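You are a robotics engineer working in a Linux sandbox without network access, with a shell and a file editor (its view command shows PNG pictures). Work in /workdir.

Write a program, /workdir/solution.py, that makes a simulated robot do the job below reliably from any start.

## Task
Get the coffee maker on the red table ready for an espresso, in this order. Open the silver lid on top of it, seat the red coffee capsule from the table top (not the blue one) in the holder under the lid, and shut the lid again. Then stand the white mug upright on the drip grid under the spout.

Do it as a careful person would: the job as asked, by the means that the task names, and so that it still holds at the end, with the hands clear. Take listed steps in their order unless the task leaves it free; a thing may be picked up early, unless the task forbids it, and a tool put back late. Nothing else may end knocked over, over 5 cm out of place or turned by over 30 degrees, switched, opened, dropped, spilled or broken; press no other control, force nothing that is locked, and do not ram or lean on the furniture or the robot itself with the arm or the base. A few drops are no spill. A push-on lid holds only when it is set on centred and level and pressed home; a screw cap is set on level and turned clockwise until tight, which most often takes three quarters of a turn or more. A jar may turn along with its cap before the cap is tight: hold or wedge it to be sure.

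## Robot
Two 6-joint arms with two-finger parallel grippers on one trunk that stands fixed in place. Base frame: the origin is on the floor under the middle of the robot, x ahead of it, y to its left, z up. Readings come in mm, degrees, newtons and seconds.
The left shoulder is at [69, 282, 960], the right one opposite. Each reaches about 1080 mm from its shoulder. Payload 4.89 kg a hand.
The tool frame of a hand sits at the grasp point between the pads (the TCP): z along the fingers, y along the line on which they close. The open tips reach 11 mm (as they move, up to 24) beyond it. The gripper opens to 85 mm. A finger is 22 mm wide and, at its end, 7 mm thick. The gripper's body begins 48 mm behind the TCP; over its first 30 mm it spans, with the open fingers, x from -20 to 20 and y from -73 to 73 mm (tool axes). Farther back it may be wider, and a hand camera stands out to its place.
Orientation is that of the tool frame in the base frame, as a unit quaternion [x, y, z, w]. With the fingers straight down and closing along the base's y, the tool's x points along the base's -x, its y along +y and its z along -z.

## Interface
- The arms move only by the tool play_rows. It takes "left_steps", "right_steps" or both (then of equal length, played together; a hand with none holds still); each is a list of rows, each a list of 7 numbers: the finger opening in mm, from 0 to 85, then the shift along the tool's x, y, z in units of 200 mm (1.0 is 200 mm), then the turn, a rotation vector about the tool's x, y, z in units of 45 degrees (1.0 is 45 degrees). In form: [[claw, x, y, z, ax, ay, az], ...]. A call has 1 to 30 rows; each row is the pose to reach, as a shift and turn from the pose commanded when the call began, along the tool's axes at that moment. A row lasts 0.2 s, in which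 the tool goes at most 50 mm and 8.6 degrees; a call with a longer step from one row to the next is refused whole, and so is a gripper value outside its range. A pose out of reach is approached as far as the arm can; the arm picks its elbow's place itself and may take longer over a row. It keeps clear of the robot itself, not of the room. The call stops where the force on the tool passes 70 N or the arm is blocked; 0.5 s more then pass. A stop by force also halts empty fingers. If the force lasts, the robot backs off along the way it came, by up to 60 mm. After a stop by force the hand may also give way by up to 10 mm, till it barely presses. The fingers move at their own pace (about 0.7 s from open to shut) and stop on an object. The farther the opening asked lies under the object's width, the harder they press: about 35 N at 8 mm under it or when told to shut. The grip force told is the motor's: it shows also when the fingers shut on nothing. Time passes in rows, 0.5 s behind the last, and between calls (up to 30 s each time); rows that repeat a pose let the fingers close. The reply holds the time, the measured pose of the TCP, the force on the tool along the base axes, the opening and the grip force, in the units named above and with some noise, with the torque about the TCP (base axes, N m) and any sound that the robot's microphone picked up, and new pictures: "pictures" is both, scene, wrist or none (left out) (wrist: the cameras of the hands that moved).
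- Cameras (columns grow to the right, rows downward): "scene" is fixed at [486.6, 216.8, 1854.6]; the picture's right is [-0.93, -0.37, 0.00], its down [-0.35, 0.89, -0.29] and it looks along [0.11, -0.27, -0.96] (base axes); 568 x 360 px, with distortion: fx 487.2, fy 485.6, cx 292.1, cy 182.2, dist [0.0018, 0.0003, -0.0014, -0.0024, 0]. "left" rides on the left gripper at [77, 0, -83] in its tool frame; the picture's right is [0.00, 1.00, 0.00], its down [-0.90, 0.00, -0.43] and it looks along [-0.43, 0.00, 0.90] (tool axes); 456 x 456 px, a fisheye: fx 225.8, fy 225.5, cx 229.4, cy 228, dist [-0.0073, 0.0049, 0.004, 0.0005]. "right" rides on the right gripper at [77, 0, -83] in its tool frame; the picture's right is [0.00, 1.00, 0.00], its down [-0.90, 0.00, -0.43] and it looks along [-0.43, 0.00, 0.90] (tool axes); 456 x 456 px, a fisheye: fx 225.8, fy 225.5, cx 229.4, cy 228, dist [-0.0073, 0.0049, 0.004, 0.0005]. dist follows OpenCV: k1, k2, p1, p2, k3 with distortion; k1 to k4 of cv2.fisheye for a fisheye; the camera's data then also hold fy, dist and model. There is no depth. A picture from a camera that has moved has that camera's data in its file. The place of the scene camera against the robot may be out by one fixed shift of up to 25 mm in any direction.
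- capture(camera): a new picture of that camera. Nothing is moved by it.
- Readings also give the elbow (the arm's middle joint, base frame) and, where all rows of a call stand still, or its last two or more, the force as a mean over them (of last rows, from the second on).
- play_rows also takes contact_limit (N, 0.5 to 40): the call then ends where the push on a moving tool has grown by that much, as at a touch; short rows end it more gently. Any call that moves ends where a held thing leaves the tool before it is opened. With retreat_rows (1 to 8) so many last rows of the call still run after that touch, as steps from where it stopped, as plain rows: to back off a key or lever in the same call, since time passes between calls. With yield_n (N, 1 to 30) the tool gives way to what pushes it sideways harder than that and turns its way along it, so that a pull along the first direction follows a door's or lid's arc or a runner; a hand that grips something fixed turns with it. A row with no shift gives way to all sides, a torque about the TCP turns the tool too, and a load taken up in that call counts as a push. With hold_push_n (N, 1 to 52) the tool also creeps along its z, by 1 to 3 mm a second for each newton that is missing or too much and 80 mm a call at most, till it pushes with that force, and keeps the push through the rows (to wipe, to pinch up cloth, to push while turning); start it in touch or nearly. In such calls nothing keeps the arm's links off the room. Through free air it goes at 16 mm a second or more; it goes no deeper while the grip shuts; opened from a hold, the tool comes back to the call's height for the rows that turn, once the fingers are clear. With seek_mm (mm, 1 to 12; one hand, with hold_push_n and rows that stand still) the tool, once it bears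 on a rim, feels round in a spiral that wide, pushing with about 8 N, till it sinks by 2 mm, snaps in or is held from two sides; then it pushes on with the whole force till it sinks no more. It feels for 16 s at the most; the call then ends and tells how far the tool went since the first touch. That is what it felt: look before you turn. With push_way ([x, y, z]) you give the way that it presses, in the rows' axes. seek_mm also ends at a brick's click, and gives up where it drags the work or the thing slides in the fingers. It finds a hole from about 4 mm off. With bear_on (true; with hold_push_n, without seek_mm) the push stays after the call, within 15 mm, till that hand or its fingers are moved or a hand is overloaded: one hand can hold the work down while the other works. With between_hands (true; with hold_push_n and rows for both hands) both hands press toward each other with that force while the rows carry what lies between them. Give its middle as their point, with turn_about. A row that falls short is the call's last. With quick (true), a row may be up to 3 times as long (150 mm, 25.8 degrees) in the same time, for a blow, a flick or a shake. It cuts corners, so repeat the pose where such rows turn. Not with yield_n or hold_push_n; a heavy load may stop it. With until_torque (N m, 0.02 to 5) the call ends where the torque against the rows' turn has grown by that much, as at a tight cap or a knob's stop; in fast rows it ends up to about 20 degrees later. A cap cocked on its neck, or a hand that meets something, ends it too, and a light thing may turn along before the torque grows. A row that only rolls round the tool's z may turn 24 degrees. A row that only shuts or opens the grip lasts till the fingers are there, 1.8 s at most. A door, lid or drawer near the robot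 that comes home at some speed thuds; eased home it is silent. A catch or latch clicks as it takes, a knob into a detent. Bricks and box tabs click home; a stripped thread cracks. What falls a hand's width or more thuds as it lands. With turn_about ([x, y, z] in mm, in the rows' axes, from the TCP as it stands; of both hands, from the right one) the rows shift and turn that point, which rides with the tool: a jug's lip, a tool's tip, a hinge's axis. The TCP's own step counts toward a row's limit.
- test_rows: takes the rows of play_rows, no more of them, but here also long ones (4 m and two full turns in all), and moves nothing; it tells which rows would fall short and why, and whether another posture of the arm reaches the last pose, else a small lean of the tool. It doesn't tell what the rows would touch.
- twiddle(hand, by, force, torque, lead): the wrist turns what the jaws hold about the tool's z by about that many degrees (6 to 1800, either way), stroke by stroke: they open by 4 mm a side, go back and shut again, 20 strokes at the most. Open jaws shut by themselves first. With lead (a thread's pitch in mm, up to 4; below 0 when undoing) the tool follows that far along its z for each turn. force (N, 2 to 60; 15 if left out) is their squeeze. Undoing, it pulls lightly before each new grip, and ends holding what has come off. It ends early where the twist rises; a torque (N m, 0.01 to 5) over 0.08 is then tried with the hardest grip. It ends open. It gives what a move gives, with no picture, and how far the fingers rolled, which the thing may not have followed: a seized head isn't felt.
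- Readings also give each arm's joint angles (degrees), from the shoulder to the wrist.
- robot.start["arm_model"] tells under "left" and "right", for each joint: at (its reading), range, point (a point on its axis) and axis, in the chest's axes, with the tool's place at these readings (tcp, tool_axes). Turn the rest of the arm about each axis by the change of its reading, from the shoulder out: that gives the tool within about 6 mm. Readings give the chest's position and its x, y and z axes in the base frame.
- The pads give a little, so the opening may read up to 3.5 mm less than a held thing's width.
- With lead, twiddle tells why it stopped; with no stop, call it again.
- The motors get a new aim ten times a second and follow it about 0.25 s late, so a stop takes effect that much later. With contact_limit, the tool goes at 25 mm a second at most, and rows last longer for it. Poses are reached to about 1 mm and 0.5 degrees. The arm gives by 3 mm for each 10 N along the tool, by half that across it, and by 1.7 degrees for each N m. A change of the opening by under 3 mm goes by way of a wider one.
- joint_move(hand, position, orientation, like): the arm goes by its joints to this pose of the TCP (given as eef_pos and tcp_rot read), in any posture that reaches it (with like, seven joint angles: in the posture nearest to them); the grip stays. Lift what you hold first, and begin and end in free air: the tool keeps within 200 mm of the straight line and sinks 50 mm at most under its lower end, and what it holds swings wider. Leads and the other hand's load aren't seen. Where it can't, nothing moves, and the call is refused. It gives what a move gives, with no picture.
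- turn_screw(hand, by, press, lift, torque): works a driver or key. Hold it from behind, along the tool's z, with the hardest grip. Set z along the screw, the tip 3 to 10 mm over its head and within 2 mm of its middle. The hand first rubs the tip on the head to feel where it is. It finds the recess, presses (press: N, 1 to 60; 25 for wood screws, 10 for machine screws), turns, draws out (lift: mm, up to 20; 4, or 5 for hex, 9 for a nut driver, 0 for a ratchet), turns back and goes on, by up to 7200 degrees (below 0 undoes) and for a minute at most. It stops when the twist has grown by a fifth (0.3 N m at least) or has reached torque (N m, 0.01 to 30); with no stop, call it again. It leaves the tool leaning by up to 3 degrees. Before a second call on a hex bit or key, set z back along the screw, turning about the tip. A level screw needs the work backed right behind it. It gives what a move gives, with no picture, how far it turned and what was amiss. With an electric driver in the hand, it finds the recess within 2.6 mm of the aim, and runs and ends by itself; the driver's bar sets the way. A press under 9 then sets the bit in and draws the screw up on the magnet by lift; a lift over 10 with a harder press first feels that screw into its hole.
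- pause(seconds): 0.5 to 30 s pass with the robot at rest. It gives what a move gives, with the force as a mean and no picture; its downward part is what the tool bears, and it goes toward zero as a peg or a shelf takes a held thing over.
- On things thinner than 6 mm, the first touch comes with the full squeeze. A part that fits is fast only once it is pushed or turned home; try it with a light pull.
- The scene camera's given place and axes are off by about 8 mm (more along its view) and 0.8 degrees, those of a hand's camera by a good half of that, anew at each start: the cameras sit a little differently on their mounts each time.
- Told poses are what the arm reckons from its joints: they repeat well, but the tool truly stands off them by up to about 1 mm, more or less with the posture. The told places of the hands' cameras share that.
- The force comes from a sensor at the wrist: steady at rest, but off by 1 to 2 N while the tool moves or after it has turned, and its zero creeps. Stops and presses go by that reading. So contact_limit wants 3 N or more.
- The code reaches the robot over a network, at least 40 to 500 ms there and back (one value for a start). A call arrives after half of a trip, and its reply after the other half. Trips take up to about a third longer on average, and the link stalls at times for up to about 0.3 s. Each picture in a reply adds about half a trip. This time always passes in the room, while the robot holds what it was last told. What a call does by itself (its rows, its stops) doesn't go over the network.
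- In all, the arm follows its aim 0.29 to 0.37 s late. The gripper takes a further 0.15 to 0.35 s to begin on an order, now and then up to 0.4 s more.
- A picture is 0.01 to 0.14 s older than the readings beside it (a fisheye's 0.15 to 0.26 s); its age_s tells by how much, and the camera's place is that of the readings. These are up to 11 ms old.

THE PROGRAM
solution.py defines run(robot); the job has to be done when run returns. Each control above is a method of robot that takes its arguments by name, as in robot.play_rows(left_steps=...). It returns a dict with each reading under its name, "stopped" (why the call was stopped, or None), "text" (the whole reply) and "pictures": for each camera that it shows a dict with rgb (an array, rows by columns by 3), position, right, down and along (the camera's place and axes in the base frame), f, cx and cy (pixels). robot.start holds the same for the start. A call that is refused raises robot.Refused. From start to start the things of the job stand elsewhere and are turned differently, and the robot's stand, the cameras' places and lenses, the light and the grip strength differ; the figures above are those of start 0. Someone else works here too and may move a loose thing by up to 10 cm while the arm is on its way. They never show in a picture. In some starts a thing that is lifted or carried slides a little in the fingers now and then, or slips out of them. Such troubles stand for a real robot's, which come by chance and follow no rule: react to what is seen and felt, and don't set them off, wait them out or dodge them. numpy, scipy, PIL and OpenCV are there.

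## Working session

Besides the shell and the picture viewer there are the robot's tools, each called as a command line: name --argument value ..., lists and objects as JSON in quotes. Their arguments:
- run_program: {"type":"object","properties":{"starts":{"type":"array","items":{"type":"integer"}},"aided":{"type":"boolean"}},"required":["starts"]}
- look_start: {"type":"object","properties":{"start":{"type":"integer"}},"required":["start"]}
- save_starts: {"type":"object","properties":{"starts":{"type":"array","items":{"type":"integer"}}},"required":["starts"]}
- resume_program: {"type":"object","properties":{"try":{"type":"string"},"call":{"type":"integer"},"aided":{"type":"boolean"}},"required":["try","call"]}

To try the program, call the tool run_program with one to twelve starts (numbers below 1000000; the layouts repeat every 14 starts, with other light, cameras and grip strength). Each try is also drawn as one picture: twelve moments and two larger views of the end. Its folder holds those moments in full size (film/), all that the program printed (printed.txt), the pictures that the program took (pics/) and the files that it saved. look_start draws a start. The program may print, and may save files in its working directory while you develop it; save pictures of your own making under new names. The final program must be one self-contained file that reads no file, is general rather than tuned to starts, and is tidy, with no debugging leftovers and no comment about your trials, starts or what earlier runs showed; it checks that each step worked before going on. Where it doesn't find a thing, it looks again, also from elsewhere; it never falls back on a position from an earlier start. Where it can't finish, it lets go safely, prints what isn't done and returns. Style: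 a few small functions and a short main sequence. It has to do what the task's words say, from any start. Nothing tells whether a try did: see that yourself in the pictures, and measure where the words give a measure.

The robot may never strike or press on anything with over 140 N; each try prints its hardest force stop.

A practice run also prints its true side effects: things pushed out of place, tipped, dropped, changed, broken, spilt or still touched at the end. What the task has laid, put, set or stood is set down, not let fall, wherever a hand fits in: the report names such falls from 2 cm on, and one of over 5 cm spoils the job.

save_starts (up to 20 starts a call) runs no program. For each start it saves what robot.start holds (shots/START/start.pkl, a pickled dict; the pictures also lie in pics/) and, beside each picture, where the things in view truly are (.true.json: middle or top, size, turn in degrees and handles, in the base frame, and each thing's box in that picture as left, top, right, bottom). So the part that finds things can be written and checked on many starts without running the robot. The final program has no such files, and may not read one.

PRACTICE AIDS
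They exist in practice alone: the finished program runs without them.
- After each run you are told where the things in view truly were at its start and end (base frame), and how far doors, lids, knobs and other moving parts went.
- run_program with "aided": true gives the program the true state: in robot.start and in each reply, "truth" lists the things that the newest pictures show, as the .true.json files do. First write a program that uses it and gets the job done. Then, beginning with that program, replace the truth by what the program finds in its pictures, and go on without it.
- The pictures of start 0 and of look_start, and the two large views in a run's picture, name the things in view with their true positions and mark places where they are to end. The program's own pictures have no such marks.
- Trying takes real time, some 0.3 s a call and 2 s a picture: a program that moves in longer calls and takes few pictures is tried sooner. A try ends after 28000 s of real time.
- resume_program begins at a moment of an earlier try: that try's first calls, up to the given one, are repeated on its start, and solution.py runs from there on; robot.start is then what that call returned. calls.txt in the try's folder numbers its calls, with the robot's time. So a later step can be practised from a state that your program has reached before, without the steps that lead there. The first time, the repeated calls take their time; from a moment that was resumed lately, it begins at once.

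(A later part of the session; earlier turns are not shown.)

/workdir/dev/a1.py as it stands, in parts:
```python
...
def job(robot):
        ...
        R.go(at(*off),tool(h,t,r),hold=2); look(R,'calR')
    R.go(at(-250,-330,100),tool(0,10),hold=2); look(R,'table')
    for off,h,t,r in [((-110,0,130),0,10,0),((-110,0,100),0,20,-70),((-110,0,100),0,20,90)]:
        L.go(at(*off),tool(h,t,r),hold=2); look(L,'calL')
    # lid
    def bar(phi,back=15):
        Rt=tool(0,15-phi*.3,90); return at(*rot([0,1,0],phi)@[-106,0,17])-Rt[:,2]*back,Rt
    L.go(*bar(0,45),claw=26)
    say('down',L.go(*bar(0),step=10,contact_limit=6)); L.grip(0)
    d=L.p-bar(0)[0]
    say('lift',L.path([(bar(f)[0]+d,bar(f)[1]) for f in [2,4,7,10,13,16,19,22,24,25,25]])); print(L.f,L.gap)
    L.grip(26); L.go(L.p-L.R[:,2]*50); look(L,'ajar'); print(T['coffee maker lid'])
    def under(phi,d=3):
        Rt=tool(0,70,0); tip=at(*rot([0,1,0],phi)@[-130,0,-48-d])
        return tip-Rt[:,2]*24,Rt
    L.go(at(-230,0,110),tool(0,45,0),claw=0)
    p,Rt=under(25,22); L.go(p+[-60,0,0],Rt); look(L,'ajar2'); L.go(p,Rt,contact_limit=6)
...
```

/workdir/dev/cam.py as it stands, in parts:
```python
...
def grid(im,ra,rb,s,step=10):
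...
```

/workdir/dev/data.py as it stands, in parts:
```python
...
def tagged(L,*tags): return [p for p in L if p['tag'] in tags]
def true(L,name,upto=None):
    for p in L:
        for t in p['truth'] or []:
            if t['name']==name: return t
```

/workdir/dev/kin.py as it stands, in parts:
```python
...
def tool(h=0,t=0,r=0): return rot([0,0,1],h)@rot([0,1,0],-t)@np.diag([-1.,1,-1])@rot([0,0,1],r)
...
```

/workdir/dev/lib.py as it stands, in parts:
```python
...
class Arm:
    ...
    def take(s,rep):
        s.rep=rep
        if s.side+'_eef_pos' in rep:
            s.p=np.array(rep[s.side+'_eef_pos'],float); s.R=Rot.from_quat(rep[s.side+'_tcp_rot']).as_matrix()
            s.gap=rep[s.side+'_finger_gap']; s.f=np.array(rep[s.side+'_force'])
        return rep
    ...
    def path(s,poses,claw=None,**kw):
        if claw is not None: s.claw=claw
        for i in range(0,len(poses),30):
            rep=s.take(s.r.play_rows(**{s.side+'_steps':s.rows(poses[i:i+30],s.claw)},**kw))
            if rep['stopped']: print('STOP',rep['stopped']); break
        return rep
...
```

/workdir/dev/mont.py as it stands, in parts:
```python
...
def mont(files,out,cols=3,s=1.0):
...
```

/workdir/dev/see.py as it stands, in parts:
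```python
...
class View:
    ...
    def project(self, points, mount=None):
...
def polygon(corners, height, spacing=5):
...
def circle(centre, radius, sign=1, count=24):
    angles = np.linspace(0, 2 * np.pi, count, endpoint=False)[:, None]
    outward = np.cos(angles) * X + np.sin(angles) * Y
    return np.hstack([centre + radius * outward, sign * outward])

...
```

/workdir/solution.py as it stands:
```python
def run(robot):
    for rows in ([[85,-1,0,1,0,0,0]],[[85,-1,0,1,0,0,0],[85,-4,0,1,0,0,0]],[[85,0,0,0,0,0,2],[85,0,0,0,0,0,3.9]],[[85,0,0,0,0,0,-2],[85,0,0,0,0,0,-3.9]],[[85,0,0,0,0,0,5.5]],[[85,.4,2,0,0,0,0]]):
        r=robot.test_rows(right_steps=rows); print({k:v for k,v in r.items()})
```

run_program --starts '[0]' --aided true

```text
start 0: the program ran to its end; ended at 1 s after 6 calls; force stops 0; side effects: none; picture: runs/010_start0/film.png
truly, at the start (base frame, mm): coffee maker lid middle [728.0, 135.0, 1003.0], turned to -0.0 degrees (shut 0.0, open 100.0); coffee capsule middle [717.0, -11.0, 734.0], turned -49.0 degrees; mug middle [803.0, -152.0, 769.0], turned -140.0 degrees; coffee maker cup stand top [708.0, 134.0, 732.0], turned -90.0 degrees
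truly, at the end (base frame, mm): coffee maker lid middle [728.0, 135.0, 1003.0], turned to -0.0 degrees (shut 0.0, open 100.0); coffee capsule middle [717.0, -11.0, 734.0], turned -49.0 degrees; mug middle [803.0, -152.0, 769.0], turned -140.0 degrees; coffee maker cup stand top [708.0, 134.0, 732.0], turned -90.0 degrees
truly, parts that move: coffee maker lid turns from 0 (shut) to 100 (open) degrees: -0 at the start, -0 to -0 on the way, -0 at the end
me': 'mug', 'centre': [803.0, -152.0, 769.0], 'size': [116.0, 78.0, 95.0], 'yaw': -140.0, 'tilt': 0, 'foot_top_z': [721.0, 817.0], 'handles': [[762.0, -187.0, 777.0]]}, {'name': 'coffee maker cup stand', 'top': [708.0, 134.0, 732.0], 'size': [90.0, 90.0], 'yaw': -90.0}], 'pictures': {}}
{'stopped': None, 'text': 'right hand would fall short: row 1 (row 1: joint 6 at its end (1 is at the shoulder); short by 1.0 mm and 99.0 degrees; another posture of the arm reaches the last pose)', 'right hand would fall short': 'row 1 (row 1: joint 6 at its end (1 is at the shoulder); short by 1.0 mm and 99.0 degrees; another posture of the arm reaches the last pose)', 'truth': [{'name': 'coffee maker lid', 'centre': [728.0, 135.0, 1003.0], 'handles': [[689.0, 135.0, 1041.0]], 'moves': 'turns', 'axis': [0.0, 1.0, 0.0], 'pivot': [795.0, 135.0, 1024.0], 'now': -0.0, 'shut_open': [0.0, 100.0]}, {'name': 'coffee capsule', 'centre': [717.0, -11.0, 734.0], 'size': [47.0, 47.0, 26.0], 'yaw': -49.0, 'tilt': 0, 'foot_top_z': [721.0, 747.0]}, {'name': 'mug', 'centre': [803.0, -152.0, 769.0], 'size': [116.0, 78.0, 95.0], 'yaw': -140.0, 'tilt': 0, 'foot_top_z': [721.0, 817.0], 'handles': [[762.0, -187.0, 777.0]]}, {'name': 'coffee maker cup stand', 'top': [708.0, 134.0, 732.0], 'size': [90.0, 90.0], 'yaw': -90.0}], 'pictures': {}}
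{'stopped': None, 'text': 'right hand would fall short: row 1 (row 1: the arm would meet the other arm; short by 64.0 mm and 0.0 degrees; no clear posture reaches the last pose from here; it does with the tool turned by [15.0, 0.0, 0.0] degrees about the base axes)', 'right hand would fall short': 'row 1 (row 1: the arm would meet the other arm; short by 64.0 mm and 0.0 degrees; no clear posture reaches the last pose from here; it does with the tool turned by [15.0, 0.0, 0.0] degrees about the base axes)', 'truth': [{'name': 'coffee maker lid', 'centre': [728.0, 135.0, 1003.0], 'handles': [[689.0, 135.0, 1041.0]], 'moves': 'turns', 'axis': [0.0, 1.0, 0.0], 'pivot': [795.0, 135.0, 1024.0], 'now': -0.0, 'shut_open': [0.0, 100.0]}, {'name': 'coffee capsule', 'centre': [717.0, -11.0, 734.0], 'size': [47.0, 47.0, 26.0], 'yaw': -49.0, 'tilt': 0, 'foot_top_z': [721.0, 747.0]}, {'name': 'mug', 'centre': [803.0, -152.0, 769.0], 'size': [116.0, 78.0, 95.0], 'yaw': -140.0, 'tilt': 0, 'foot_top_z': [721.0, 817.0], 'handles': [[762.0, -187.0, 777.0]]}, {'name': 'coffee maker cup stand', 'top': [708.0, 134.0, 732.0], 'size': [90.0, 90.0], 'yaw': -90.0}], 'pictures': {}}
```

```bash
cd /workdir; cut -c1-330 runs/010_start0/printed.txt
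```

```text
{'stopped': None, 'text': 'every row is in reach', 'every row is in reach': '', 'truth': [{'name': 'coffee maker lid', 'centre': [728.0, 135.0, 1003.0], 'handles': [[689.0, 135.0, 1041.0]], 'moves': 'turns', 'axis': [0.0, 1.0, 0.0], 'pivot': [795.0, 135.0, 1024.0], 'now': -0.0, 'shut_open': [0.0, 100.0]}, {'name': 'coffee capsul
{'stopped': None, 'text': 'right hand would fall short: row 2 (row 2: joint 3 at its end (1 is at the shoulder); short by 310.0 mm and 0.0 degrees; no clear posture reaches the last pose from here)', 'right hand would fall short': 'row 2 (row 2: joint 3 at its end (1 is at the shoulder); short by 310.0 mm and 0.0 degrees; no cle
{'stopped': None, 'text': 'right hand would fall short: row 2 (row 2: joint 6 at its end (1 is at the shoulder); short by 2.0 mm and 27.0 degrees; another posture of the arm reaches the last pose)', 'right hand would fall short': 'row 2 (row 2: joint 6 at its end (1 is at the shoulder); short by 2.0 mm and 27.0 degrees; another 
{'stopped': None, 'text': 'every row is in reach', 'every row is in reach': '', 'truth': [{'name': 'coffee maker lid', 'centre': [728.0, 135.0, 1003.0], 'handles': [[689.0, 135.0, 1041.0]], 'moves': 'turns', 'axis': [0.0, 1.0, 0.0], 'pivot': [795.0, 135.0, 1024.0], 'now': -0.0, 'shut_open': [0.0, 100.0]}, {'name': 'coffee capsul
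{'stopped': None, 'text': 'right hand would fall short: row 1 (row 1: joint 6 at its end (1 is at the shoulder); short by 1.0 mm and 99.0 degrees; another posture of the arm reaches the last pose)', 'right hand would fall short': 'row 1 (row 1: joint 6 at its end (1 is at the shoulder); short by 1.0 mm and 99.0 degrees; another 
{'stopped': None, 'text': 'right hand would fall short: row 1 (row 1: the arm would meet the other arm; short by 64.0 mm and 0.0 degrees; no clear posture reaches the last pose from here; it does with the tool turned by [15.0, 0.0, 0.0] degrees about the base axes)', 'right hand would fall short': 'row 1 (row 1: the arm would me
```

```bash
cd /workdir; cat > dev/t9.py <<'E'
import sys; sys.path.insert(0,'dev')
from see import *; from data import *; from mont import mont; import kin
np.set_printoptions(precision=0,suppress=True,linewidth=200)
p0=tagged(log(3),'table')[0]
CAM=np.array([77,0,-83.]); A=np.array([[0,1,0],[-.9,0,-.43],[-.43,0,.9]]); 
PL=np.array([(-17,-53),(-17,53),(-100,53),(-128,25.5),(-128,-25.5),(-100,-53)],float)
O=np.vstack([polygon(PL,3),circle([97,30,6],10),circle([97,-30,6],10)])[:,:3]
ims=[]
V={'left':[((-200,0,200),0,10,0),((-130,30,190),-60,40,-120),((-130,-10,190),25,40,130),((-150,20,190),-15,30,-90)],
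   'right':[((-190,-50,175),20,25,0),((-130,-20,190),10,42,-125),((-130,-20,190),65,42,125),((-150,-20,190),30,35,90)]}
for side in V:
  for eye,h,t,r in V[side]:
    R=kin.tool(h,t,r); tcp=np.array(eye)-R@CAM; ax=A@R.T
    v=View({**p0,'position':np.array(eye,float),'right':ax[0],'down':ax[1],'along':ax[2]})
    im=p0['rgb'][...,::-1].copy(); im=np.clip(im*2.,0,255).astype(np.uint8)
    for q in v.project(O): cv2.circle(im,(int(q[0]),int(q[1])),2,(255,0,255),-1)
    ims.append(im)
    print(side,eye,h,t,r,'tcp',tcp,[np.array(kin.ik(side,tcp+piv,R)[:4]) for piv in ([895,235,1024],[895,135,1024],[795,135,1024])])
mont(ims,'v/a.png',4,.8)
E
python3 dev/t9.py
```

```text
left (-200, 0, 200) 0 10 0 tcp [-110.    0.  132.] [array([728.,  -4.,  89.,   4.]), array([756., -12.,  88.,  12.]), array([680., -14.,  88.,  14.])]
left (-130, 30, 190) -60 40 -120 tcp [-60.  43. 102.] [array([672.,  10., 127.,  55.]), array([677.,   2., 125.,  65.]), array([590.,   2., 125.,  64.])]
left (-130, -10, 190) 25 40 130 tcp [-91. -57.  95.] [array([648., -16.,  65., -97.]), array([694., -24.,  61., -89.]), array([621., -27.,  59., -85.])]
left (-150, 20, 190) -15 30 -90 tcp [-90.  84. 118.] [array([632.,   6., 100.,  72.]), array([648.,  -3.,  96.,  80.]), array([567.,  -4.,  95.,  80.])]
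right (-190, -50, 175) 20 25 0 tcp [-91. -14. 132.] [array([871.,  34.,  96., -13.]), array([812.,  29.,  94.,  -8.]), array([744.,  32.,  95., -11.])]
right (-130, -20, 190) 10 42 -125 tcp [-119.   46.   99.] [array([833.,  42., 111., 100.]), array([764.,  36., 107., 105.]), array([701.,  41., 110., 101.])]
right (-130, -20, 190) 65 42 125 tcp [-63. -26.  99.] [array([812.,  25.,  65., -93.]), array([762.,  19.,  61., -87.]), array([682.,  22.,  63., -90.])]
right (-150, -20, 190) 30 35 90 tcp [-70. -63. 122.] [array([807.,  30.,  90., -90.]), array([752.,  23.,  86., -85.]), array([679.,  27.,  88., -87.])]
```

View /workdir/v/a.png

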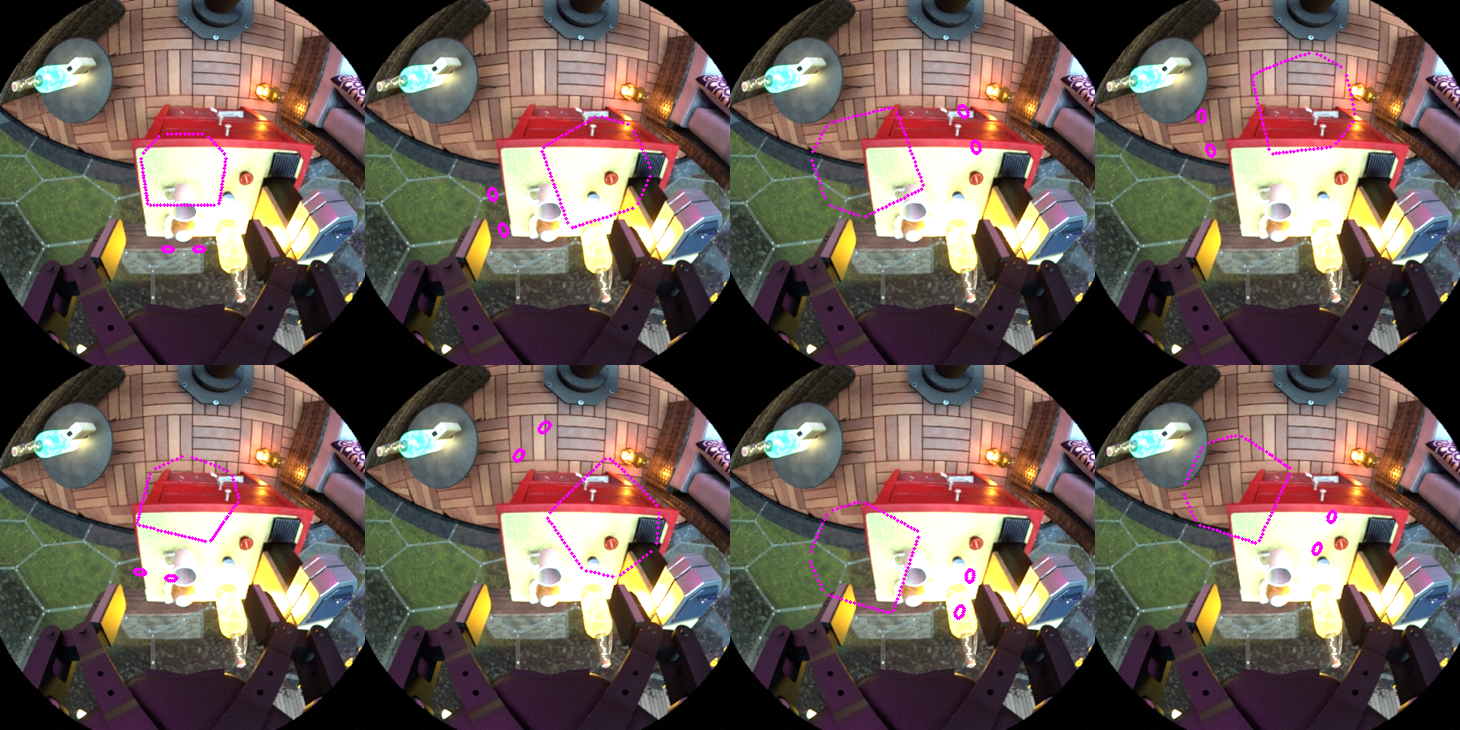

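```bash
cd /workdir; cat > dev/main.py <<'E'
"""Get the coffee maker ready: open the lid, seat the red capsule, shut the lid, stand the mug on the grid.

The left hand works the lid, the right hand the capsule and the mug. Places are in mm in the machine's
frame: origin in the middle of the lid's hinge, x to its back, y to the left, z up. A pose of a hand is
[x, y, z, heading, tilt, roll]: the fingers lean by tilt degrees from straight down toward the heading.
"""
from collections import namedtuple
from itertools import product

import cv2
import numpy as np
from scipy.ndimage import gaussian_filter1d
from scipy.optimize import least_squares
from scipy.spatial.transform import Rotation

X, Y, Z = np.eye(3)
TRIES = 6

# The machine's shape.
TABLE_TOP = -303
PLATE = np.array([(-17, -53), (-17, 53), (-100, 53), (-128, 25.5), (-128, -25.5), (-100, -53)])
DARK_BUTTON, WHITE_BUTTON = np.array([97, 29.7, 6.5]), np.array([97, -29.7, 6.5])
LID_BAR, LID_TOP, LID_UNDERSIDE = np.array([-106, 0, 17]), np.array([-128, 0, 0]), np.array([-130, 0, -51])
HOLDER_FLOOR, GRID = np.array([-76, 0, -66]), np.array([-87, -1, -292])

# Round things are told by an edge of this radius and height across which the shade (weights on log RGB)
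# rises outward, and by the tint inside it. Only the far side of the edge counts where the body hides the rest.
Round = namedtuple('Round', 'radius height shade tint whole')
RED = Round(23, 26, (-0.6, 0.6, 0.5), lambda r, g, b: (r > g + 0.1) & (r > b + 0.15), False)
BLUE = Round(23, 26, (0.9, 0.6, -0.7), lambda r, g, b: b > r + 0.04, False)
MUG = Round(35.3, 95, (0, 0, 1), lambda r, g, b: (abs(r - b) < 0.11) & (abs(r - g) < 0.07), True)
HOLDER = Round(25, 0, (0.4, 0.3, 0.3), lambda r, g, b: r < g + 0.1, False)
CAPSULE_WIDTH, MUG_WIDTH = 47, 78
HANDLE_ARC = np.array([(45, -8), (50, -6), (55, -7), (60, -9), (65, -13), (70, -20)])  # out from the axis, up from the rim
HANDLE_WAYS = np.arange(-180, 180, 3)

# Upright blocks to keep clear of: middle x, y, half length, half width, rounding, bottom, top.
FIXTURES = [(105, 0, 135, 56, 10, TABLE_TOP, 10),       # body
            (-70, 0, 62, 56, 10, -115, 22),             # head and spout
            (-5, 0, 35, 56, 10, 0, 145),                # open lid
            (-85, 0, 35, 40, 10, TABLE_TOP, -290),      # drip tray
            (250, -300, 100, 250, 10, TABLE_TOP, 15)]   # back of the table, where other things stand

# The hand: where its camera sits, and the grips.
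CAMERA = np.array([77, 0, -83])
CAPSULE_TILT, CAPSULE_PINCH, HOLDER_HEADING = 37, np.array([2, 0, 9]), 14
MUG_TILT, MUG_HEADING, HANDLE_ASIDE = 62, 25, 45

# Where the hands wait, and where their cameras look from: place of the camera, heading, tilt, roll.
PARK = {'left': (-330, 150, 170, 0, 15, 0), 'right': (-250, -330, 100, 0, 10, 0)}
TOP_LOOKS = {'left': [((-200, 0, 200), 0, 10, 0), ((-130, 30, 190), -60, 40, -120), ((-130, -10, 190), 25, 40, 130)],
             'right': [((-225, -90, 165), 30, 36, 0), ((-165, -45, 185), 10, 42, -125), ((-155, -40, 185), 65, 42, 125)]}
TABLE_LOOKS = [((-260, -290, 110), 0, 10, 0), ((-230, -190, 60), -10, 10, 0), ((-200, -420, 80), 35, 10, 0),
               ((-140, -300, 120), 0, 10, 0)]
HOLDER_LOOKS = {'left': [((-225, 0, 130), 0, 15, 0), ((-200, 60, 130), -25, 15, 0)],
                'right': [((-225, -65, 95), 22, 28, 0), ((-195, -120, 95), 45, 28, 0)]}
GRID_LOOKS = [((-305, -102, -20), 25, 25, 0), ((-225, -197, -20), 55, 25, 0)]


class Unfinished(Exception):
    """A step that could not be done."""


# ---------------------------------------------------------------- geometry

def turn(axis, degrees):
    return Rotation.from_rotvec(np.multiply.outer(degrees, axis), degrees=True).as_matrix()


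def wrap(degrees):
    return (degrees + 180) % 360 - 180


def attitude(heading, tilt, roll):
    return turn(Z, heading) @ turn(Y, 180 - tilt) @ turn(Z, roll)


def pose(place, heading, tilt, roll=0, of=(0, 0, 0)):
    """The pose that brings the point `of` of the hand to the place."""
    return np.r_[place - attitude(heading, tilt, roll) @ of, heading, tilt, roll]


def shifted(start, shift):
    return start + np.r_[shift, 0, 0, 0]


def path(poses, step=40):
    """Evenly spaced poses along straight lines through the given ones."""
    legs = []
    for a, b in zip(poses, poses[1:]):
        count = max(1, np.linalg.norm((b - a)[:3]) / step, abs(b - a)[3:].sum() / 7)
        legs.append(np.linspace(a, b, int(np.ceil(count)) + 1)[1:])
    return np.vstack(legs)


def lattice(middle, half_x, half_y, step):
    xs, ys = (step * np.arange(-(half // step), half // step + 1) for half in (half_x, half_y))
    return middle + xs[:, None, None] * X + ys[None, :, None] * Y


def circle(middle, radius, count):
    """An outline: rows of a point and the outward direction there."""
    outward = turn(Z, np.arange(count) * 360 / count) @ X
    return np.hstack([middle + radius * outward, outward])


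def polygon(corners, height):
    rows = []
    for a, b in zip(corners, np.roll(corners, -1, 0)):
        length = np.linalg.norm(b - a)
        along = (b - a) / length
        rows += [[*(a + s * along), height, along[1], -along[0], 0] for s in np.arange(5, length - 4, 4.5)]
    return np.array(rows)


class Frame:
    """The machine's place (x, y, z) and turn in the robot's base frame."""

    def __init__(self):
        self.values = np.zeros(4)

    @property
    def axes(self):
        return turn(Z, self.values[3])

    def to_base(self, points):
        return self.values[:3] + points @ self.axes.T

    def from_base(self, points):
        return (points - self.values[:3]) @ self.axes


# ---------------------------------------------------------------- seeing

class View:
    """A picture, with the correction (shift and turn) of its camera's mount."""

    def __init__(self, picture, frame, mount=np.zeros(6)):
        self.picture, self.frame, self.mount = picture, frame, mount
        self.told_axes = np.array([picture[name] for name in ('right', 'down', 'along')])
        self.image = cv2.GaussianBlur(np.float32(picture['rgb']), (0, 0), 0.7)

    @property
    def eye(self):
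        return self.frame.from_base(self.picture['position'] + self.mount[:3] @ self.told_axes)

    def project(self, points):
        lens = self.picture
        axes = Rotation.from_rotvec(self.mount[3:], degrees=True).as_matrix() @ self.told_axes @ self.frame.axes
        x, y, z = np.moveaxis((points - self.eye) @ axes.T, -1, 0)
        off_axis = np.hypot(x, y) + 1e-9
        if lens['model'] == 'fisheye':
            radius, terms = np.arctan2(off_axis, z), lens['dist'][3::-1]
        else:
            radius, terms = off_axis / np.maximum(z, 1), lens['dist'][1::-1]
        scale = np.minimum(radius, 2) * np.polyval([*terms, 1], np.minimum(radius, 1.2) ** 2) / off_axis
        return np.stack([lens['f'] * scale * x + lens['cx'], lens['fy'] * scale * y + lens['cy']], -1)

    def colours(self, points):
        return cv2.remap(self.image, np.float32(self.project(points)), None, cv2.INTER_LINEAR)

    def faces(self, outline):
        """How squarely each point of an outline faces the camera, from -1 to 1."""
        toward = (self.eye - outline[:, :3])[:, :2]
        return (toward * outline[:, 3:5]).sum(1) / (np.linalg.norm(toward, axis=1) + 20)


def shade_of(colours, weights):
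    return np.log(colours + 30) @ np.float32(weights)


def trace(view, outline, shade, reach):
    """Where the shade rises most across an outline: the pixels, the way across there, and which were found."""
    points, outward = outline[:, :3], outline[:, 3:]
    offsets = np.arange(-reach - 2, reach + 2.1, 0.25)
    profiles = shade_of(view.colours(points[:, None] + offsets[:, None] * outward[:, None]), shade)
    rise = gaussian_filter1d(profiles, 3, axis=1, order=1)[:, 8:-8]
    peak = rise.argmax(1)
    along = view.project(points + np.cross(Z, outward)) - view.project(points)
    across = along[:, ::-1] * [1, -1] / (np.linalg.norm(along, axis=1, keepdims=True) + 1e-9)
    found = (rise.max(1) > 0.006) & (peak > 0) & (peak < rise.shape[1] - 1)
    return view.project(points + offsets[peak + 8, None] * outward), across, found


def adjust(unknowns, edges, reaches, traces=None):
    """Change the unknowns (pairs of an array and its spread) till the outlines that edges() lists lie on
    the edges in their views. Gives the share of each outline that then does."""
    arrays = [array for array, _ in unknowns]
    start, spread = np.concatenate(arrays), np.concatenate([spread for _, spread in unknowns])

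    def misses(steps):
        for array, part in zip(arrays, np.split(start + steps * spread, np.cumsum([len(a) for a in arrays]))):
            array[:] = part
        return [np.where(found, ((view.project(outline[:, :3]) - pixels) * across).sum(1), 99)
                for (view, outline, _), (pixels, across, found) in zip(edges(), traces)]

    def cost(steps, scale):
        miss = np.concatenate(misses(steps))
        return np.r_[np.sign(miss) * scale * np.sqrt(np.log1p((miss / scale) ** 2)), 0.7 * steps]

    steps = np.zeros(len(start))
    for count, reach in enumerate(reaches):
        if count or traces is None:
            traces = [trace(*edge, reach) for edge in edges()]
        steps = least_squares(cost, steps, args=(reach / 4,), max_nfev=30).x
        shares = [np.mean(abs(miss) < 1) for miss in misses(steps)]
    return shares


def top_features(colours, step):
    green = np.clip(colours[..., 1] - np.maximum(colours[..., 0], colours[..., 2]), 0, 30)
    light = shade_of(colours, (0, 0, 1))
    return green, light - cv2.GaussianBlur(light, (0, 0), 12 / step)


def top_template(step):
    """The machine from above: silver lid with a dark plate, green body with two buttons."""
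    points = lattice(np.zeros(3), 160, 80, step)
    x, y = points[..., 0], abs(points[..., 1])
    colours = np.full(points.shape, 80, np.float32)
    colours[(x < -5) & (x > -141) & (y < 65) & (y - x < 172)] = (115, 135, 155)
    colours[(x < -17) & (x > -128) & (y < 53) & (y - x < 153)] = (30, 45, 70)
    colours[(x > 1) & (x < 135) & (y < 64)] = (140, 185, 145)
    colours[np.linalg.norm(points - DARK_BUTTON, axis=2) < 13] = (35, 45, 50)
    colours[np.linalg.norm(points - WHITE_BUTTON, axis=2) < 13] = (210, 235, 240)
    return top_features(cv2.GaussianBlur(colours, (0, 0), 0.7), step)


def match_top(view, middle, span, heights, turns, step):
    """The best match of the machine's top: its score, place and turn."""
    templates = top_template(step)
    rows, columns = templates[0].shape
    matches = []
    for height, degrees in product(heights, turns):
        points = lattice(height * Z, span + 160, span + 80, step) @ turn(Z, degrees).T + middle
        features = top_features(view.colours(points), step)
        scores = sum(cv2.matchTemplate(f, t, cv2.TM_CCOEFF_NORMED) for f, t in zip(features, templates)) / 2
        _, score, _, (column, row) = cv2.minMaxLoc(scores)
        matches.append((score, points[row + rows // 2, column + columns // 2], degrees))
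    return max(matches, key=lambda match: match[0])


def top_edges(view, lid_angle=0):
    """The outlines of the lid's plate and the buttons; their near sides end at their feet."""
    plate, dark = polygon(PLATE, 3.3), circle(DARK_BUTTON, 9.6, 12)
    for outline in plate, dark:
        outline[:, 2] -= 3 * np.clip(0.5 + 4 * view.faces(outline), 0, 1)
    plate = (plate.reshape(-1, 3) @ turn(Y, lid_angle).T).reshape(-1, 6)
    white = circle(WHITE_BUTTON, 10.7, 12) * [1, 1, 1, -1, -1, -1]
    return view, np.vstack([plate, dark, white]), (0, 0.3, 0.7)


def fit_top(views, unknowns, lid_angle=(0,), span=35):
    """Fit the unknowns to the machine's top in these views; tell whether it fits in all of them."""
    traces = []
    for view in views:
        _, outline, shade = top_edges(view)
        place = match_top(view, np.zeros(3), span, [2], [0], 1.5)[1]
        traces.append(trace(view, outline + [*place[:2], 0, 0, 0, 0], shade, 4))
    shares = adjust(unknowns, lambda: [top_edges(view, lid_angle[0]) for view in views], (6, 5, 3, 2.5), traces)
    dev('top', shares=shares)  # DEV
    return min(shares) > 0.55


def find(view, thing, middle, half_x, half_y):
    """The middle of a round thing's edge, sought at the height of `middle`; None if it isn't seen."""
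    points = lattice(middle, half_x + 40, half_y + 40, 2)
    colours = cv2.GaussianBlur(view.colours(points), (0, 0), 0.6)
    slopes = np.gradient(shade_of(colours, thing.shade), 2)
    offsets = lattice(np.zeros(3), 42, 42, 2)
    distance = np.linalg.norm(offsets, axis=2) + 1e-6
    ring, disc = np.exp(-((distance - thing.radius + 0.7) / 2) ** 2), 1.0 * (distance < thing.radius - 2)
    scores = sum(cv2.filter2D(slope / (np.hypot(*slopes) + 0.01), -1, ring / ring.sum() * offsets[..., k] / distance)
                 for k, slope in enumerate(slopes))
    inside = cv2.filter2D(colours, -1, disc / disc.sum())
    scores = (scores * thing.tint(*np.moveaxis(inside / (inside.sum(2, keepdims=True) + 1), 2, 0)))[20:-20, 20:-20]
    top = points[20:-20, 20:-20].reshape(-1, 3)[scores.argmax()].copy()
    if scores.max() < 0.4:
        return None
    radius = np.array([thing.radius], float)
    used = thing.whole | (view.faces(circle(top, thing.radius, 48)) < 0.25)
    share, = adjust([(top[:2], (5, 5)), (radius, (0.7,))],
                    lambda: [(view, circle(top, radius[0], 48)[used], thing.shade)], (6, 2.5))
    dev('find', thing=thing, top=top, score=scores.max(), share=share, radius=radius[0], view=view)  # DEV
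    return top if scores.max() + share > 1.35 else None


def handle_votes(view, rim):
    """For each way round the mug, how much it shows a narrow strip of the rim's colour."""
    def difference(points):
        change = np.log(view.colours(points) + 30) - np.log(rim_colour + 30)
        light = change.mean(-1, keepdims=True)
        return np.linalg.norm(3 * (change - light) + 0.4 * light, axis=-1)

    outward, sideways = turn(Z, HANDLE_WAYS) @ X, turn(Z, HANDLE_WAYS) @ Y
    rim_colour = np.median(view.colours((rim + 37 * outward)[None]), axis=(0, 1))
    arcs = rim + HANDLE_ARC[:, :1, None] * outward + HANDLE_ARC[:, 1:, None] * Z
    left, near_left, near_right, right = (difference(arcs + k * sideways) for k in (11, 2.5, -2.5, -11))
    at_rim_level = arcs + (view.eye - arcs) * (rim[2] - arcs[..., 2:]) / (view.eye[2] - arcs[..., 2:])
    visible = np.linalg.norm(at_rim_level - rim, axis=-1) > 41
    votes = np.clip(np.minimum(left, right) - (near_left + near_right) / 2, -0.3, 0.3) * visible
    return votes.sum(0) / (visible.sum(0) + 1) * (view.eye - rim)[2] / np.linalg.norm(view.eye - rim) ** 3


class Table:
    """Where the loose things beside the machine were last seen."""

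    def __init__(self):
        self.tops, self.votes = {}, 0

    @property
    def handle(self):
        return HANDLE_WAYS[np.argmax(self.votes)]

    def note(self, view):
        """Take in a view; gives the things that it shows."""
        seen = {thing: find(view, thing, np.array([20, -290, TABLE_TOP + thing.height]), 170, 204)
                for thing in (RED, BLUE, MUG)}
        seen = {thing: top for thing, top in seen.items() if top is not None}
        if MUG in seen:
            stayed = MUG in self.tops and np.linalg.norm(seen[MUG] - self.tops[MUG]) < 12
            self.votes = self.votes * stayed + handle_votes(view, seen[MUG])
        self.tops.update(seen)
        return seen

    def crowding(self, points):
        """A cost that grows as the points come within 20 mm of each thing."""
        blocks = FIXTURES + [(*top[:2], 0, 0, MUG_WIDTH / 2 if thing is MUG else CAPSULE_WIDTH / 2, TABLE_TOP, top[2])
                             for thing, top in self.tops.items()]
        if MUG in self.tops:
            rim, outward = self.tops[MUG], turn(Z, self.handle) @ X
            blocks += [(*(rim + out * outward)[:2], 0, 0, 8, TABLE_TOP + 20, rim[2] - 5) for out in (52, 69)]
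        cost = 0
        for x, y, half_x, half_y, rounding, bottom, top in blocks:
            beside = np.linalg.norm(np.maximum(abs(points[:, :2] - (x, y)) - (half_x, half_y), 0), axis=1) - rounding
            gap = np.maximum(beside, np.maximum(points[:, 2] - top, bottom - points[:, 2])).min()
            cost += max(0, 20 - gap) ** 2 + 100 * max(0, 3 - gap)
        return cost


# ---------------------------------------------------------------- moving

def hand_points(poses, opening):
    """Points on the outside of the fingers, knuckles, camera and wrist at these poses."""
    half, tips, knuckles = opening / 2, 24 - 13 * (opening / 85) ** 2.2, 50 + 0.3 * opening
    points = [*product((-11, 0, 11), (-half - 7, -half, half, half + 7), (tips, 0, -15)),
              *product((-18, 18), (-knuckles, -half, half, knuckles), (-27, -50, -75, -100)),
              *product((-20, 20), (-20, 0, 20), (-48,)),
              *product((-55, 55, 74, 92), (-25, 0, 25), (-70, -100, -130))]
    points += [point for z in range(-80, -300, -35) for point in circle(z * Z, 44, 10)[:, :3]]
    poses = np.atleast_2d(poses)
    return (poses[:, None, :3] + np.array(points) @ attitude(*poses[:, 3:].T).transpose(0, 2, 1)).reshape(-1, 3)


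class Arm:
    def __init__(self, robot, side, frame, table):
        self.robot, self.side, self.frame, self.table = robot, side, frame, table
        self.mount, self.opening = np.zeros(6), 85
        self.read(robot.start)
        closing, fingers = self.axes[:, 1], self.axes[:, 2]
        self.angles = np.degrees([np.arctan2(-closing[0], closing[1]), np.arcsin(fingers @ np.cross(closing, Z)), 0])

    def read(self, reply):
        self.place = np.array(reply[self.side + '_eef_pos'])
        self.axes = Rotation.from_quat(reply[self.side + '_tcp_rot']).as_matrix()
        self.gap = reply[self.side + '_finger_gap']

    @property
    def pose(self):
        return np.r_[self.frame.from_base(self.place), self.angles - self.frame.values[3] * X]

    def steps(self, poses):
        """The poses as the robot takes them: rows from where the hand is."""
        shifts = (self.frame.to_base(poses[:, :3]) - self.place) @ self.axes
        turns = Rotation.from_matrix(self.axes.T @ self.frame.axes @ attitude(*poses[:, 3:].T)).as_rotvec(degrees=True)
        return {self.side + '_steps': np.c_[np.full(len(poses), self.opening), shifts / 200, turns / 45].tolist()}

    def reaches(self, *poses):
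        return 'every row is in reach' in self.robot.test_rows(**self.steps(np.array(poses)))['text']

    def move(self, *poses, opening=None, step=40, guard=None):
        """Go through the poses, stopping at a push of `guard` newtons; tell whether the hand got there."""
        self.opening = self.opening if opening is None else opening
        rows = path([self.pose, *poses, poses[-1], poses[-1]], step)
        limit = {'contact_limit': guard} if guard else {}
        for part in np.array_split(rows, -(-len(rows) // 24)):
            reply = self.robot.play_rows(**self.steps(part), **limit)
            self.read(reply)
            off = [np.linalg.norm(self.pose[:3] - row[:3]) + 0.1 * np.linalg.norm(self.axes - self.frame.axes @ attitude(*row[3:])) * 1000
                   for row in part]
            self.angles = part[np.argmin(off), 3:] + self.frame.values[3] * X
            dev('move', arm=self, reply=reply, goal=part[-1], guard=guard)  # DEV
            if reply['stopped']:
                return False
        return np.linalg.norm((self.pose - poses[-1])[:3]) < 8

    def grip(self, opening):
        self.opening = opening
        self.read(self.robot.play_rows(**{self.side + '_steps': [[opening, 0, 0, 0, 0, 0, 0]]}))
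        dev('grip', arm=self)  # DEV

    def holds(self, width):
        return width - 4.5 < self.gap < width + 2.5

    def look(self):
        return View(self.robot.capture(camera=self.side)['pictures'][self.side], self.frame, self.mount)

    def crowding(self, poses):
        return self.table.crowding(hand_points(poses, self.opening))

    def travel(self, goal, step=40):
        """Go to a pose straight, or by a detour that keeps the hand clearer of things."""
        start = self.pose
        detours = [(0, 0, 0), (0, 0, 80), (0, -70, 40), (-110, -40, 40)]
        routes = [path([start, shifted(start, a), shifted(goal, b), goal], 25) for a, b in product(detours, repeat=2)]
        costs = [self.crowding(route) + 2 * len(route) for route in routes]
        a, b = list(product(detours, repeat=2))[np.argmin(costs)]
        return self.move(shifted(start, a), shifted(goal, b), goal, step=step)

    def clearest(self, options):
        """Of the options (a cost and poses to pass through), the poses of the best one that is in reach."""
        ranked = sorted(options, key=lambda option: option[0] + self.crowding(path(option[1], 20)))
        best = next((poses for _, poses in ranked if self.reaches(*poses)), None)
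        if best is None:
            raise Unfinished('there is no way to reach it')
        dev('clearest', arm=self, poses=best)  # DEV
        return best

    def rise(self, height):
        return self.move(shifted(self.pose, height * Z), step=20)

    def park(self):
        self.opening = 85
        self.move(np.array(PARK[self.side], float))


# ---------------------------------------------------------------- the machine and its lid

def rough_sightings(robot, left, right):
    """Views that may show the machine: the scene camera's and the hands', then again with the arms elsewhere."""
    yield from (View(robot.start['pictures'][name], left.frame) for name in ('scene', 'left', 'right'))
    for ahead, aside, tilt in (380, 420, 25), (520, 180, 15), (520, 420, 15):
        for arm, y in (left, aside), (right, -aside):
            arm.move(pose(arm.frame.from_base(np.array([ahead, y, 1300])), 0, tilt))
        yield from (View(robot.capture(camera='scene')['pictures']['scene'], left.frame), left.look(), right.look())


def sight_machine(view, left):
    """Set the frame roughly from a view and a look from above; tell whether both show the machine."""
    frame = left.frame
    score, place, degrees = match_top(view, frame.from_base(np.array([800, 50, 0])), 420,
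                                      range(860, 1200, 30), range(-48, 49, 6), 5)
    dev('rough', score=score, place=place, degrees=degrees)  # DEV
    if score < 0.7:
        return False
    frame.values[:] = *place, degrees
    left.move(pose((-220, 0, 250), 0, 12, of=CAMERA))
    score, place, degrees = match_top(left.look(), np.zeros(3), 100, range(-75, 61, 5), range(-9, 10, 3), 3)
    frame.values[:] = *frame.to_base(place - 2 * Z), frame.values[3] + degrees
    dev('near', score=score, frame=frame)  # DEV
    return score > 0.7


def locate_machine(robot, left, right):
    """Find the machine, and fit its place together with the mounts of both hand cameras."""
    frame = left.frame
    for view in rough_sightings(robot, left, right):
        if sight_machine(view, left):
            views = []
            for arm in left, right:
                for look in TOP_LOOKS[arm.side]:
                    arm.move(pose(*look, of=CAMERA))
                    views.append(arm.look())
                arm.park()
            mount_spread = (2.5, 2.5, 5, 0.3, 0.3, 0.3)
            if fit_top(views, [(frame.values, (15, 15, 15, 4)), (left.mount, mount_spread), (right.mount, mount_spread)]):
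                dev('calibrated', frame=frame, left=left, right=right)  # DEV
                return
        frame.values[:], left.mount[:], right.mount[:] = 0, 0, 0
    raise Unfinished('the coffee maker was not found')


def lift_lid(arm):
    """Pinch the lid's bar and swing it up far enough for the fingers to get under the lid."""
    def at_bar(angle, back=0):
        return pose(turn(Y, angle) @ LID_BAR, 0, 15 - 0.3 * angle, 90, of=(15 + back) * Z)

    arm.move(at_bar(0, 70), at_bar(0, 25), opening=26)
    arm.move(at_bar(0), step=4, guard=6)
    arm.grip(0)
    lifted = arm.holds(7) and arm.move(*map(at_bar, range(5, 26, 5)), step=4, guard=18) and arm.holds(7)
    arm.grip(26)
    arm.rise(60)
    return lifted


def push_lid_open(arm):
    def under(angle, off=0):
        return pose(turn(Y, angle) @ (LID_UNDERSIDE - off * Z), 0, 70, of=24 * Z)

    arm.move(pose((-230, 0, 110), 0, 45), shifted(under(25, 19), -40 * X), opening=0)
    pushed = arm.move(under(25, 19), guard=6) and arm.move(*map(under, [*range(25, 96, 5), 98]), step=15, guard=10)
    arm.move(shifted(arm.pose, -50 * X), pose((-170, 0, 140), 0, 30))
    return pushed


def see_holder(arm):
    """Look for the holder under the open lid, and follow it with the frame if the machine has shifted."""
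    for look in HOLDER_LOOKS[arm.side]:
        arm.move(pose(*look, of=CAMERA), opening=85)
        floor = find(arm.look(), HOLDER, HOLDER_FLOOR, 30, 30)
        if floor is not None:
            if np.linalg.norm(floor - HOLDER_FLOOR) > 2.5:
                arm.frame.values[:3] = arm.frame.to_base(floor - HOLDER_FLOOR)
            return True
    return False


def sweep_lid_shut(arm):
    """Draw the lid down from wherever it stands and press it home; tell whether it is then seen shut."""
    def over(angle, off=0):
        tilt = np.interp(angle, (0, 50, 100), (5, 15, 32))
        return pose(turn(Y, angle) @ (LID_TOP + off * Z), 0, tilt, of=(11 * np.clip((angle + tilt) / 40, 0, 1), 0, 24))

    arm.move(pose((-150, 0, 220), 0, 32), shifted(over(100, 18), (-15, 0, 50)), opening=0)
    if arm.move(over(100, 18), guard=6) and arm.move(*[over(angle, 2) for angle in range(100, 9, -5)], guard=12):
        arm.move(over(4), over(-3), step=2, guard=8)
    arm.rise(60)
    for look in TOP_LOOKS[arm.side][:2]:
        arm.move(pose(*look, of=CAMERA), opening=85)
        before, angle = arm.frame.values.copy(), np.zeros(1)
        fits = fit_top([arm.look()], [(arm.frame.values, (5, 5, 0.2, 0.5)), (angle, (4,))], angle)
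        dev('lid', angle=angle[0], frame=arm.frame, fits=fits)  # DEV
        if fits and angle[0] < 2.5:
            return True
        arm.frame.values[:] = before
    return False


def open_lid(left, right):
    for _ in range(TRIES):
        if lift_lid(left) and push_lid_open(left) and see_holder(left):
            return left.park()
        sweep_lid_shut(left)
    raise Unfinished('the lid did not stay open')


def shut_lid(left, right):
    if not any(sweep_lid_shut(left) for _ in range(3)):
        raise Unfinished('the lid did not go down fully')
    left.park()


# ---------------------------------------------------------------- loose things

def search(arm, thing):
    for look in TABLE_LOOKS:
        arm.travel(pose(*look, of=CAMERA))
        if thing in arm.table.note(arm.look()):
            return
    raise Unfinished('it is not to be seen on the table')


def study(arm, thing):
    """Find a thing on the table and look at it closely from two sides; gives the middle of its top."""
    arm.opening = 85
    for _ in range(TRIES):
        search(arm, thing)
        tops = []
        for side in -20, 45:
            above = arm.table.tops[thing] + (125 if thing is RED else 100) * Z
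            looks = [pose(above, heading, tilt) for heading in range(-90, 121, 15) for tilt in (12, 22)]
            arm.travel(arm.clearest([(abs(look[3] - side) + look[4], [look, look]) for look in looks])[0])
            tops.append(arm.table.note(arm.look()).get(thing))
        tops = [top for top in tops if top is not None]
        if tops and np.linalg.norm(tops[0] - tops[-1]) < 5:
            dev('study', thing=thing, top=np.mean(tops, axis=0), arm=arm)  # DEV
            return np.mean(tops, axis=0)
    raise Unfinished('it could not be made out from close by')


def take(arm, thing, top, grip, width):
    """Come down on a thing, looking once more on the way, and close the fingers; tell whether they hold it."""
    arm.travel(shifted(grip, (TABLE_TOP + 135 - grip[2]) * Z))
    if arm.move(shifted(grip, 35 * Z), guard=6):
        seen = find(arm.look(), thing, top, 110, 110)
        if (seen is None or np.linalg.norm(seen - top) < 12) and arm.move(grip, step=4, guard=5):
            opening = arm.opening
            arm.grip(width - 12)
            if arm.holds(width):
                del arm.table.tops[thing]
                return True
            arm.grip(opening)
    arm.rise(TABLE_TOP + 150 - arm.pose[2])
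    return False


def set_down(arm, goal, opening):
    """Lower the hand till it or its load touches, at the latest a little under the goal, and let go."""
    if arm.move(shifted(goal, 8 * Z), guard=5):
        arm.move(shifted(goal, -10 * Z), step=2, guard=4)
    arm.grip(opening)


def capsule_grip(top, heading):
    return pose(top, heading, CAPSULE_TILT, of=CAPSULE_PINCH)


def fetch_capsule(arm):
    """Pick the red capsule up and bring it over the holder; tell whether it is still in the hand there."""
    top = study(arm, RED)
    arm.opening = 68
    grips = [capsule_grip(top, heading) for heading in range(-120, 141, 10)]
    grip, raised = arm.clearest([(abs(g[3] - HOLDER_HEADING) / 2, [g, shifted(g, 100 * Z)]) for g in grips])
    if not take(arm, RED, top, grip, CAPSULE_WIDTH):
        return False
    beside, over = (capsule_grip(HOLDER_FLOOR + (-15, y, 58), HOLDER_HEADING) for y in (-170, 0))
    for leg in lambda: arm.move(raised, step=15), lambda: arm.travel(beside, step=20), lambda: arm.move(over, guard=8):
        arrived = leg()
        if not arm.holds(CAPSULE_WIDTH):
            return False
        if not arrived:
            arm.travel(raised, step=20)
            set_down(arm, grip, 68)
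            arm.rise(110)
            return False
    return True


def lower_capsule(arm):
    seat = capsule_grip(HOLDER_FLOOR + RED.height * Z, HOLDER_HEADING)
    arm.move(shifted(seat, 28 * Z), guard=8)
    set_down(arm, seat, 60)
    arm.move(shifted(arm.pose, (-10, 0, 40)), step=20)


def capsule_on_machine(arm):
    """Where the red capsule lies in or near the holder; None if it isn't there."""
    if arm.pose[2] < -40:
        arm.travel(pose((-170, -170, 30), HOLDER_HEADING, CAPSULE_TILT))
    for look in HOLDER_LOOKS[arm.side]:
        arm.move(pose(*look, of=CAMERA), opening=85)
        top = find(arm.look(), RED, HOLDER_FLOOR + (RED.height + 1) * Z, 50, 50)
        if top is not None:
            return top


def seat_capsule(left, right):
    for _ in range(TRIES):
        if fetch_capsule(right):
            lower_capsule(right)
        top = capsule_on_machine(right)
        right.park()
        if top is not None and np.linalg.norm((top - HOLDER_FLOOR)[:2]) < 7:
            return
    raise Unfinished('the capsule did not come to sit in the holder')


def mug_top_grip(rim, heading, tilt):
    return pose(rim - 12 * Z, heading, tilt)


def mug_side_grip(rim, heading):
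    return pose(rim - 16 * Z - 3 * turn(Z, heading) @ X, heading, MUG_TILT)


def carry_height(table, rims):
    """How far to lift the mug so that it and its handle pass clear of things on the way through these places."""
    feet = np.vstack([circle(rim - MUG.height * Z, 50, 16)[:, :3] for rim in path(list(rims), 20)])
    return min((18, 45), key=lambda lift: table.crowding(feet + lift * Z) + 3 * lift)


def line_mug_up(arm, rim):
    """Stand the mug level with the grid, with its handle turned so that a grip from the side can take it there."""
    table, handle = arm.table, arm.table.handle
    spots = [np.array([GRID[0], y, rim[2]]) for y in range(-190, -381, -10)]
    twist = wrap(MUG_HEADING + HANDLE_ASIDE - handle)
    tops = table.tops.pop(MUG)
    spot = min(spots, key=lambda s: abs(s[1] - rim[1]) / 5 + arm.crowding(mug_side_grip(s, MUG_HEADING))
               + table.crowding(circle(s - 75 * Z, 80, 24)[:, :3]))
    lift = carry_height(table, [rim, spot]) * Z
    table.tops[MUG] = tops
    options = [(max(abs(heading), abs(heading + by)) + 4 * tilt,
                [mug_top_grip(rim + 50 * Z, heading, tilt), mug_top_grip(rim, heading, tilt), mug_top_grip(rim + 50 * Z, heading, tilt),
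                 mug_top_grip(spot + 50 * Z, heading + by, tilt)])
               for heading in range(-130, 131, 10) for by in (twist - 360, twist, twist + 360) for tilt in (0, 15)
               if abs(heading + by) <= 140 and abs(wrap(2 * (handle - heading))) <= 100]
    _, grip, _, end = arm.clearest(options)
    if take(arm, MUG, rim, grip, MUG_WIDTH):
        goal = mug_top_grip(spot, *end[3:5])
        arm.move(shifted(grip, lift), step=10) and arm.move(shifted(np.r_[goal[:3], grip[3:]], lift), shifted(goal, lift), step=12, guard=12)
        set_down(arm, np.r_[arm.pose[:2], goal[2], arm.pose[3:]], 85)
        arm.rise(70)


def is_lined_up(table, rim):
    return rim[0] < GRID[0] + 15 and rim[1] < -170 and abs(wrap(table.handle - MUG_HEADING - HANDLE_ASIDE)) <= 10


def carry_mug_in(arm, rim):
    """Take the mug from the side, slide it in under the spout and stand it on the grid."""
    grip = mug_side_grip(rim, arm.table.handle - HANDLE_ASIDE)
    if not take(arm, MUG, rim, grip, MUG_WIDTH):
        return
    goal = mug_side_grip(GRID + MUG.height * Z, MUG_HEADING)
    near = shifted(goal, (-20, -120, 0))
    lift = max(carry_height(arm.table, [rim, np.r_[near[:2], rim[2]]]), goal[2] - grip[2] + 10)
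    over = [shifted(grip, lift * Z), np.r_[near[:2], grip[2] + lift, near[3:]]]
    if arm.move(*over, step=12, guard=10) and arm.move(shifted(near, 10 * Z), shifted(goal, (-15, -30, 10)), shifted(goal, 10 * Z), guard=6):
        set_down(arm, goal, 85)
    elif arm.holds(MUG_WIDTH):
        arm.move(*over[::-1], step=12, guard=10)
        set_down(arm, grip, 85)
    arm.grip(85)
    arm.move(shifted(arm.pose, -90 * turn(Z, arm.pose[3]) @ X), step=20)


def mug_on_grid(arm):
    for look in GRID_LOOKS:
        arm.travel(pose(*look, of=CAMERA))
        rim = find(arm.look(), MUG, GRID + MUG.height * Z, 40, 40)
        if rim is not None:
            return np.linalg.norm((rim - GRID)[:2]) < 12
    return False


def stand_mug(left, right):
    for _ in range(TRIES + 2):
        rim = study(right, MUG)
        if not is_lined_up(right.table, rim):
            line_mug_up(right, rim)
            continue
        carry_mug_in(right, rim)
        if mug_on_grid(right):
            return right.travel(np.array(PARK['right'], float))
    raise Unfinished('the mug did not come to stand on the grid')


# ---------------------------------------------------------------- the job

def let_go(arm):
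    """Set down whatever the hand still holds, and back it off."""
    if arm.gap > arm.opening + 3:
        arm.move(np.r_[arm.pose[:2], TABLE_TOP + 25, arm.pose[3:]], step=4, guard=5)
    arm.grip(85)
    arm.move(shifted(arm.pose, -70 * attitude(*arm.pose[3:]) @ Z), step=20, guard=10)


def run(robot):
    frame, table = Frame(), Table()
    left, right = (Arm(robot, side, frame, table) for side in ('left', 'right'))
    steps = {'open the lid': open_lid, 'seat the red capsule': seat_capsule,
             'shut the lid': shut_lid, 'stand the mug on the grid': stand_mug}
    dev('start', robot=robot, frame=frame)  # DEV
    try:
        locate_machine(robot, left, right)
        for name, step in list(steps.items()):
            step(left, right)
            del steps[name]
            dev('done', name=name)  # DEV
    except (Unfinished, robot.Refused) as reason:
        let_go(left)
        let_go(right)
        print(f"Not done: {', '.join(steps)} ({reason}).")
E
cat > dev/hook.py <<'E'


# ---- development only
import pickle as _pickle
np.set_printoptions(precision=1, suppress=True, linewidth=200)
_S = {'T': {}, 'log': [], 'lines': [], 'short': []}
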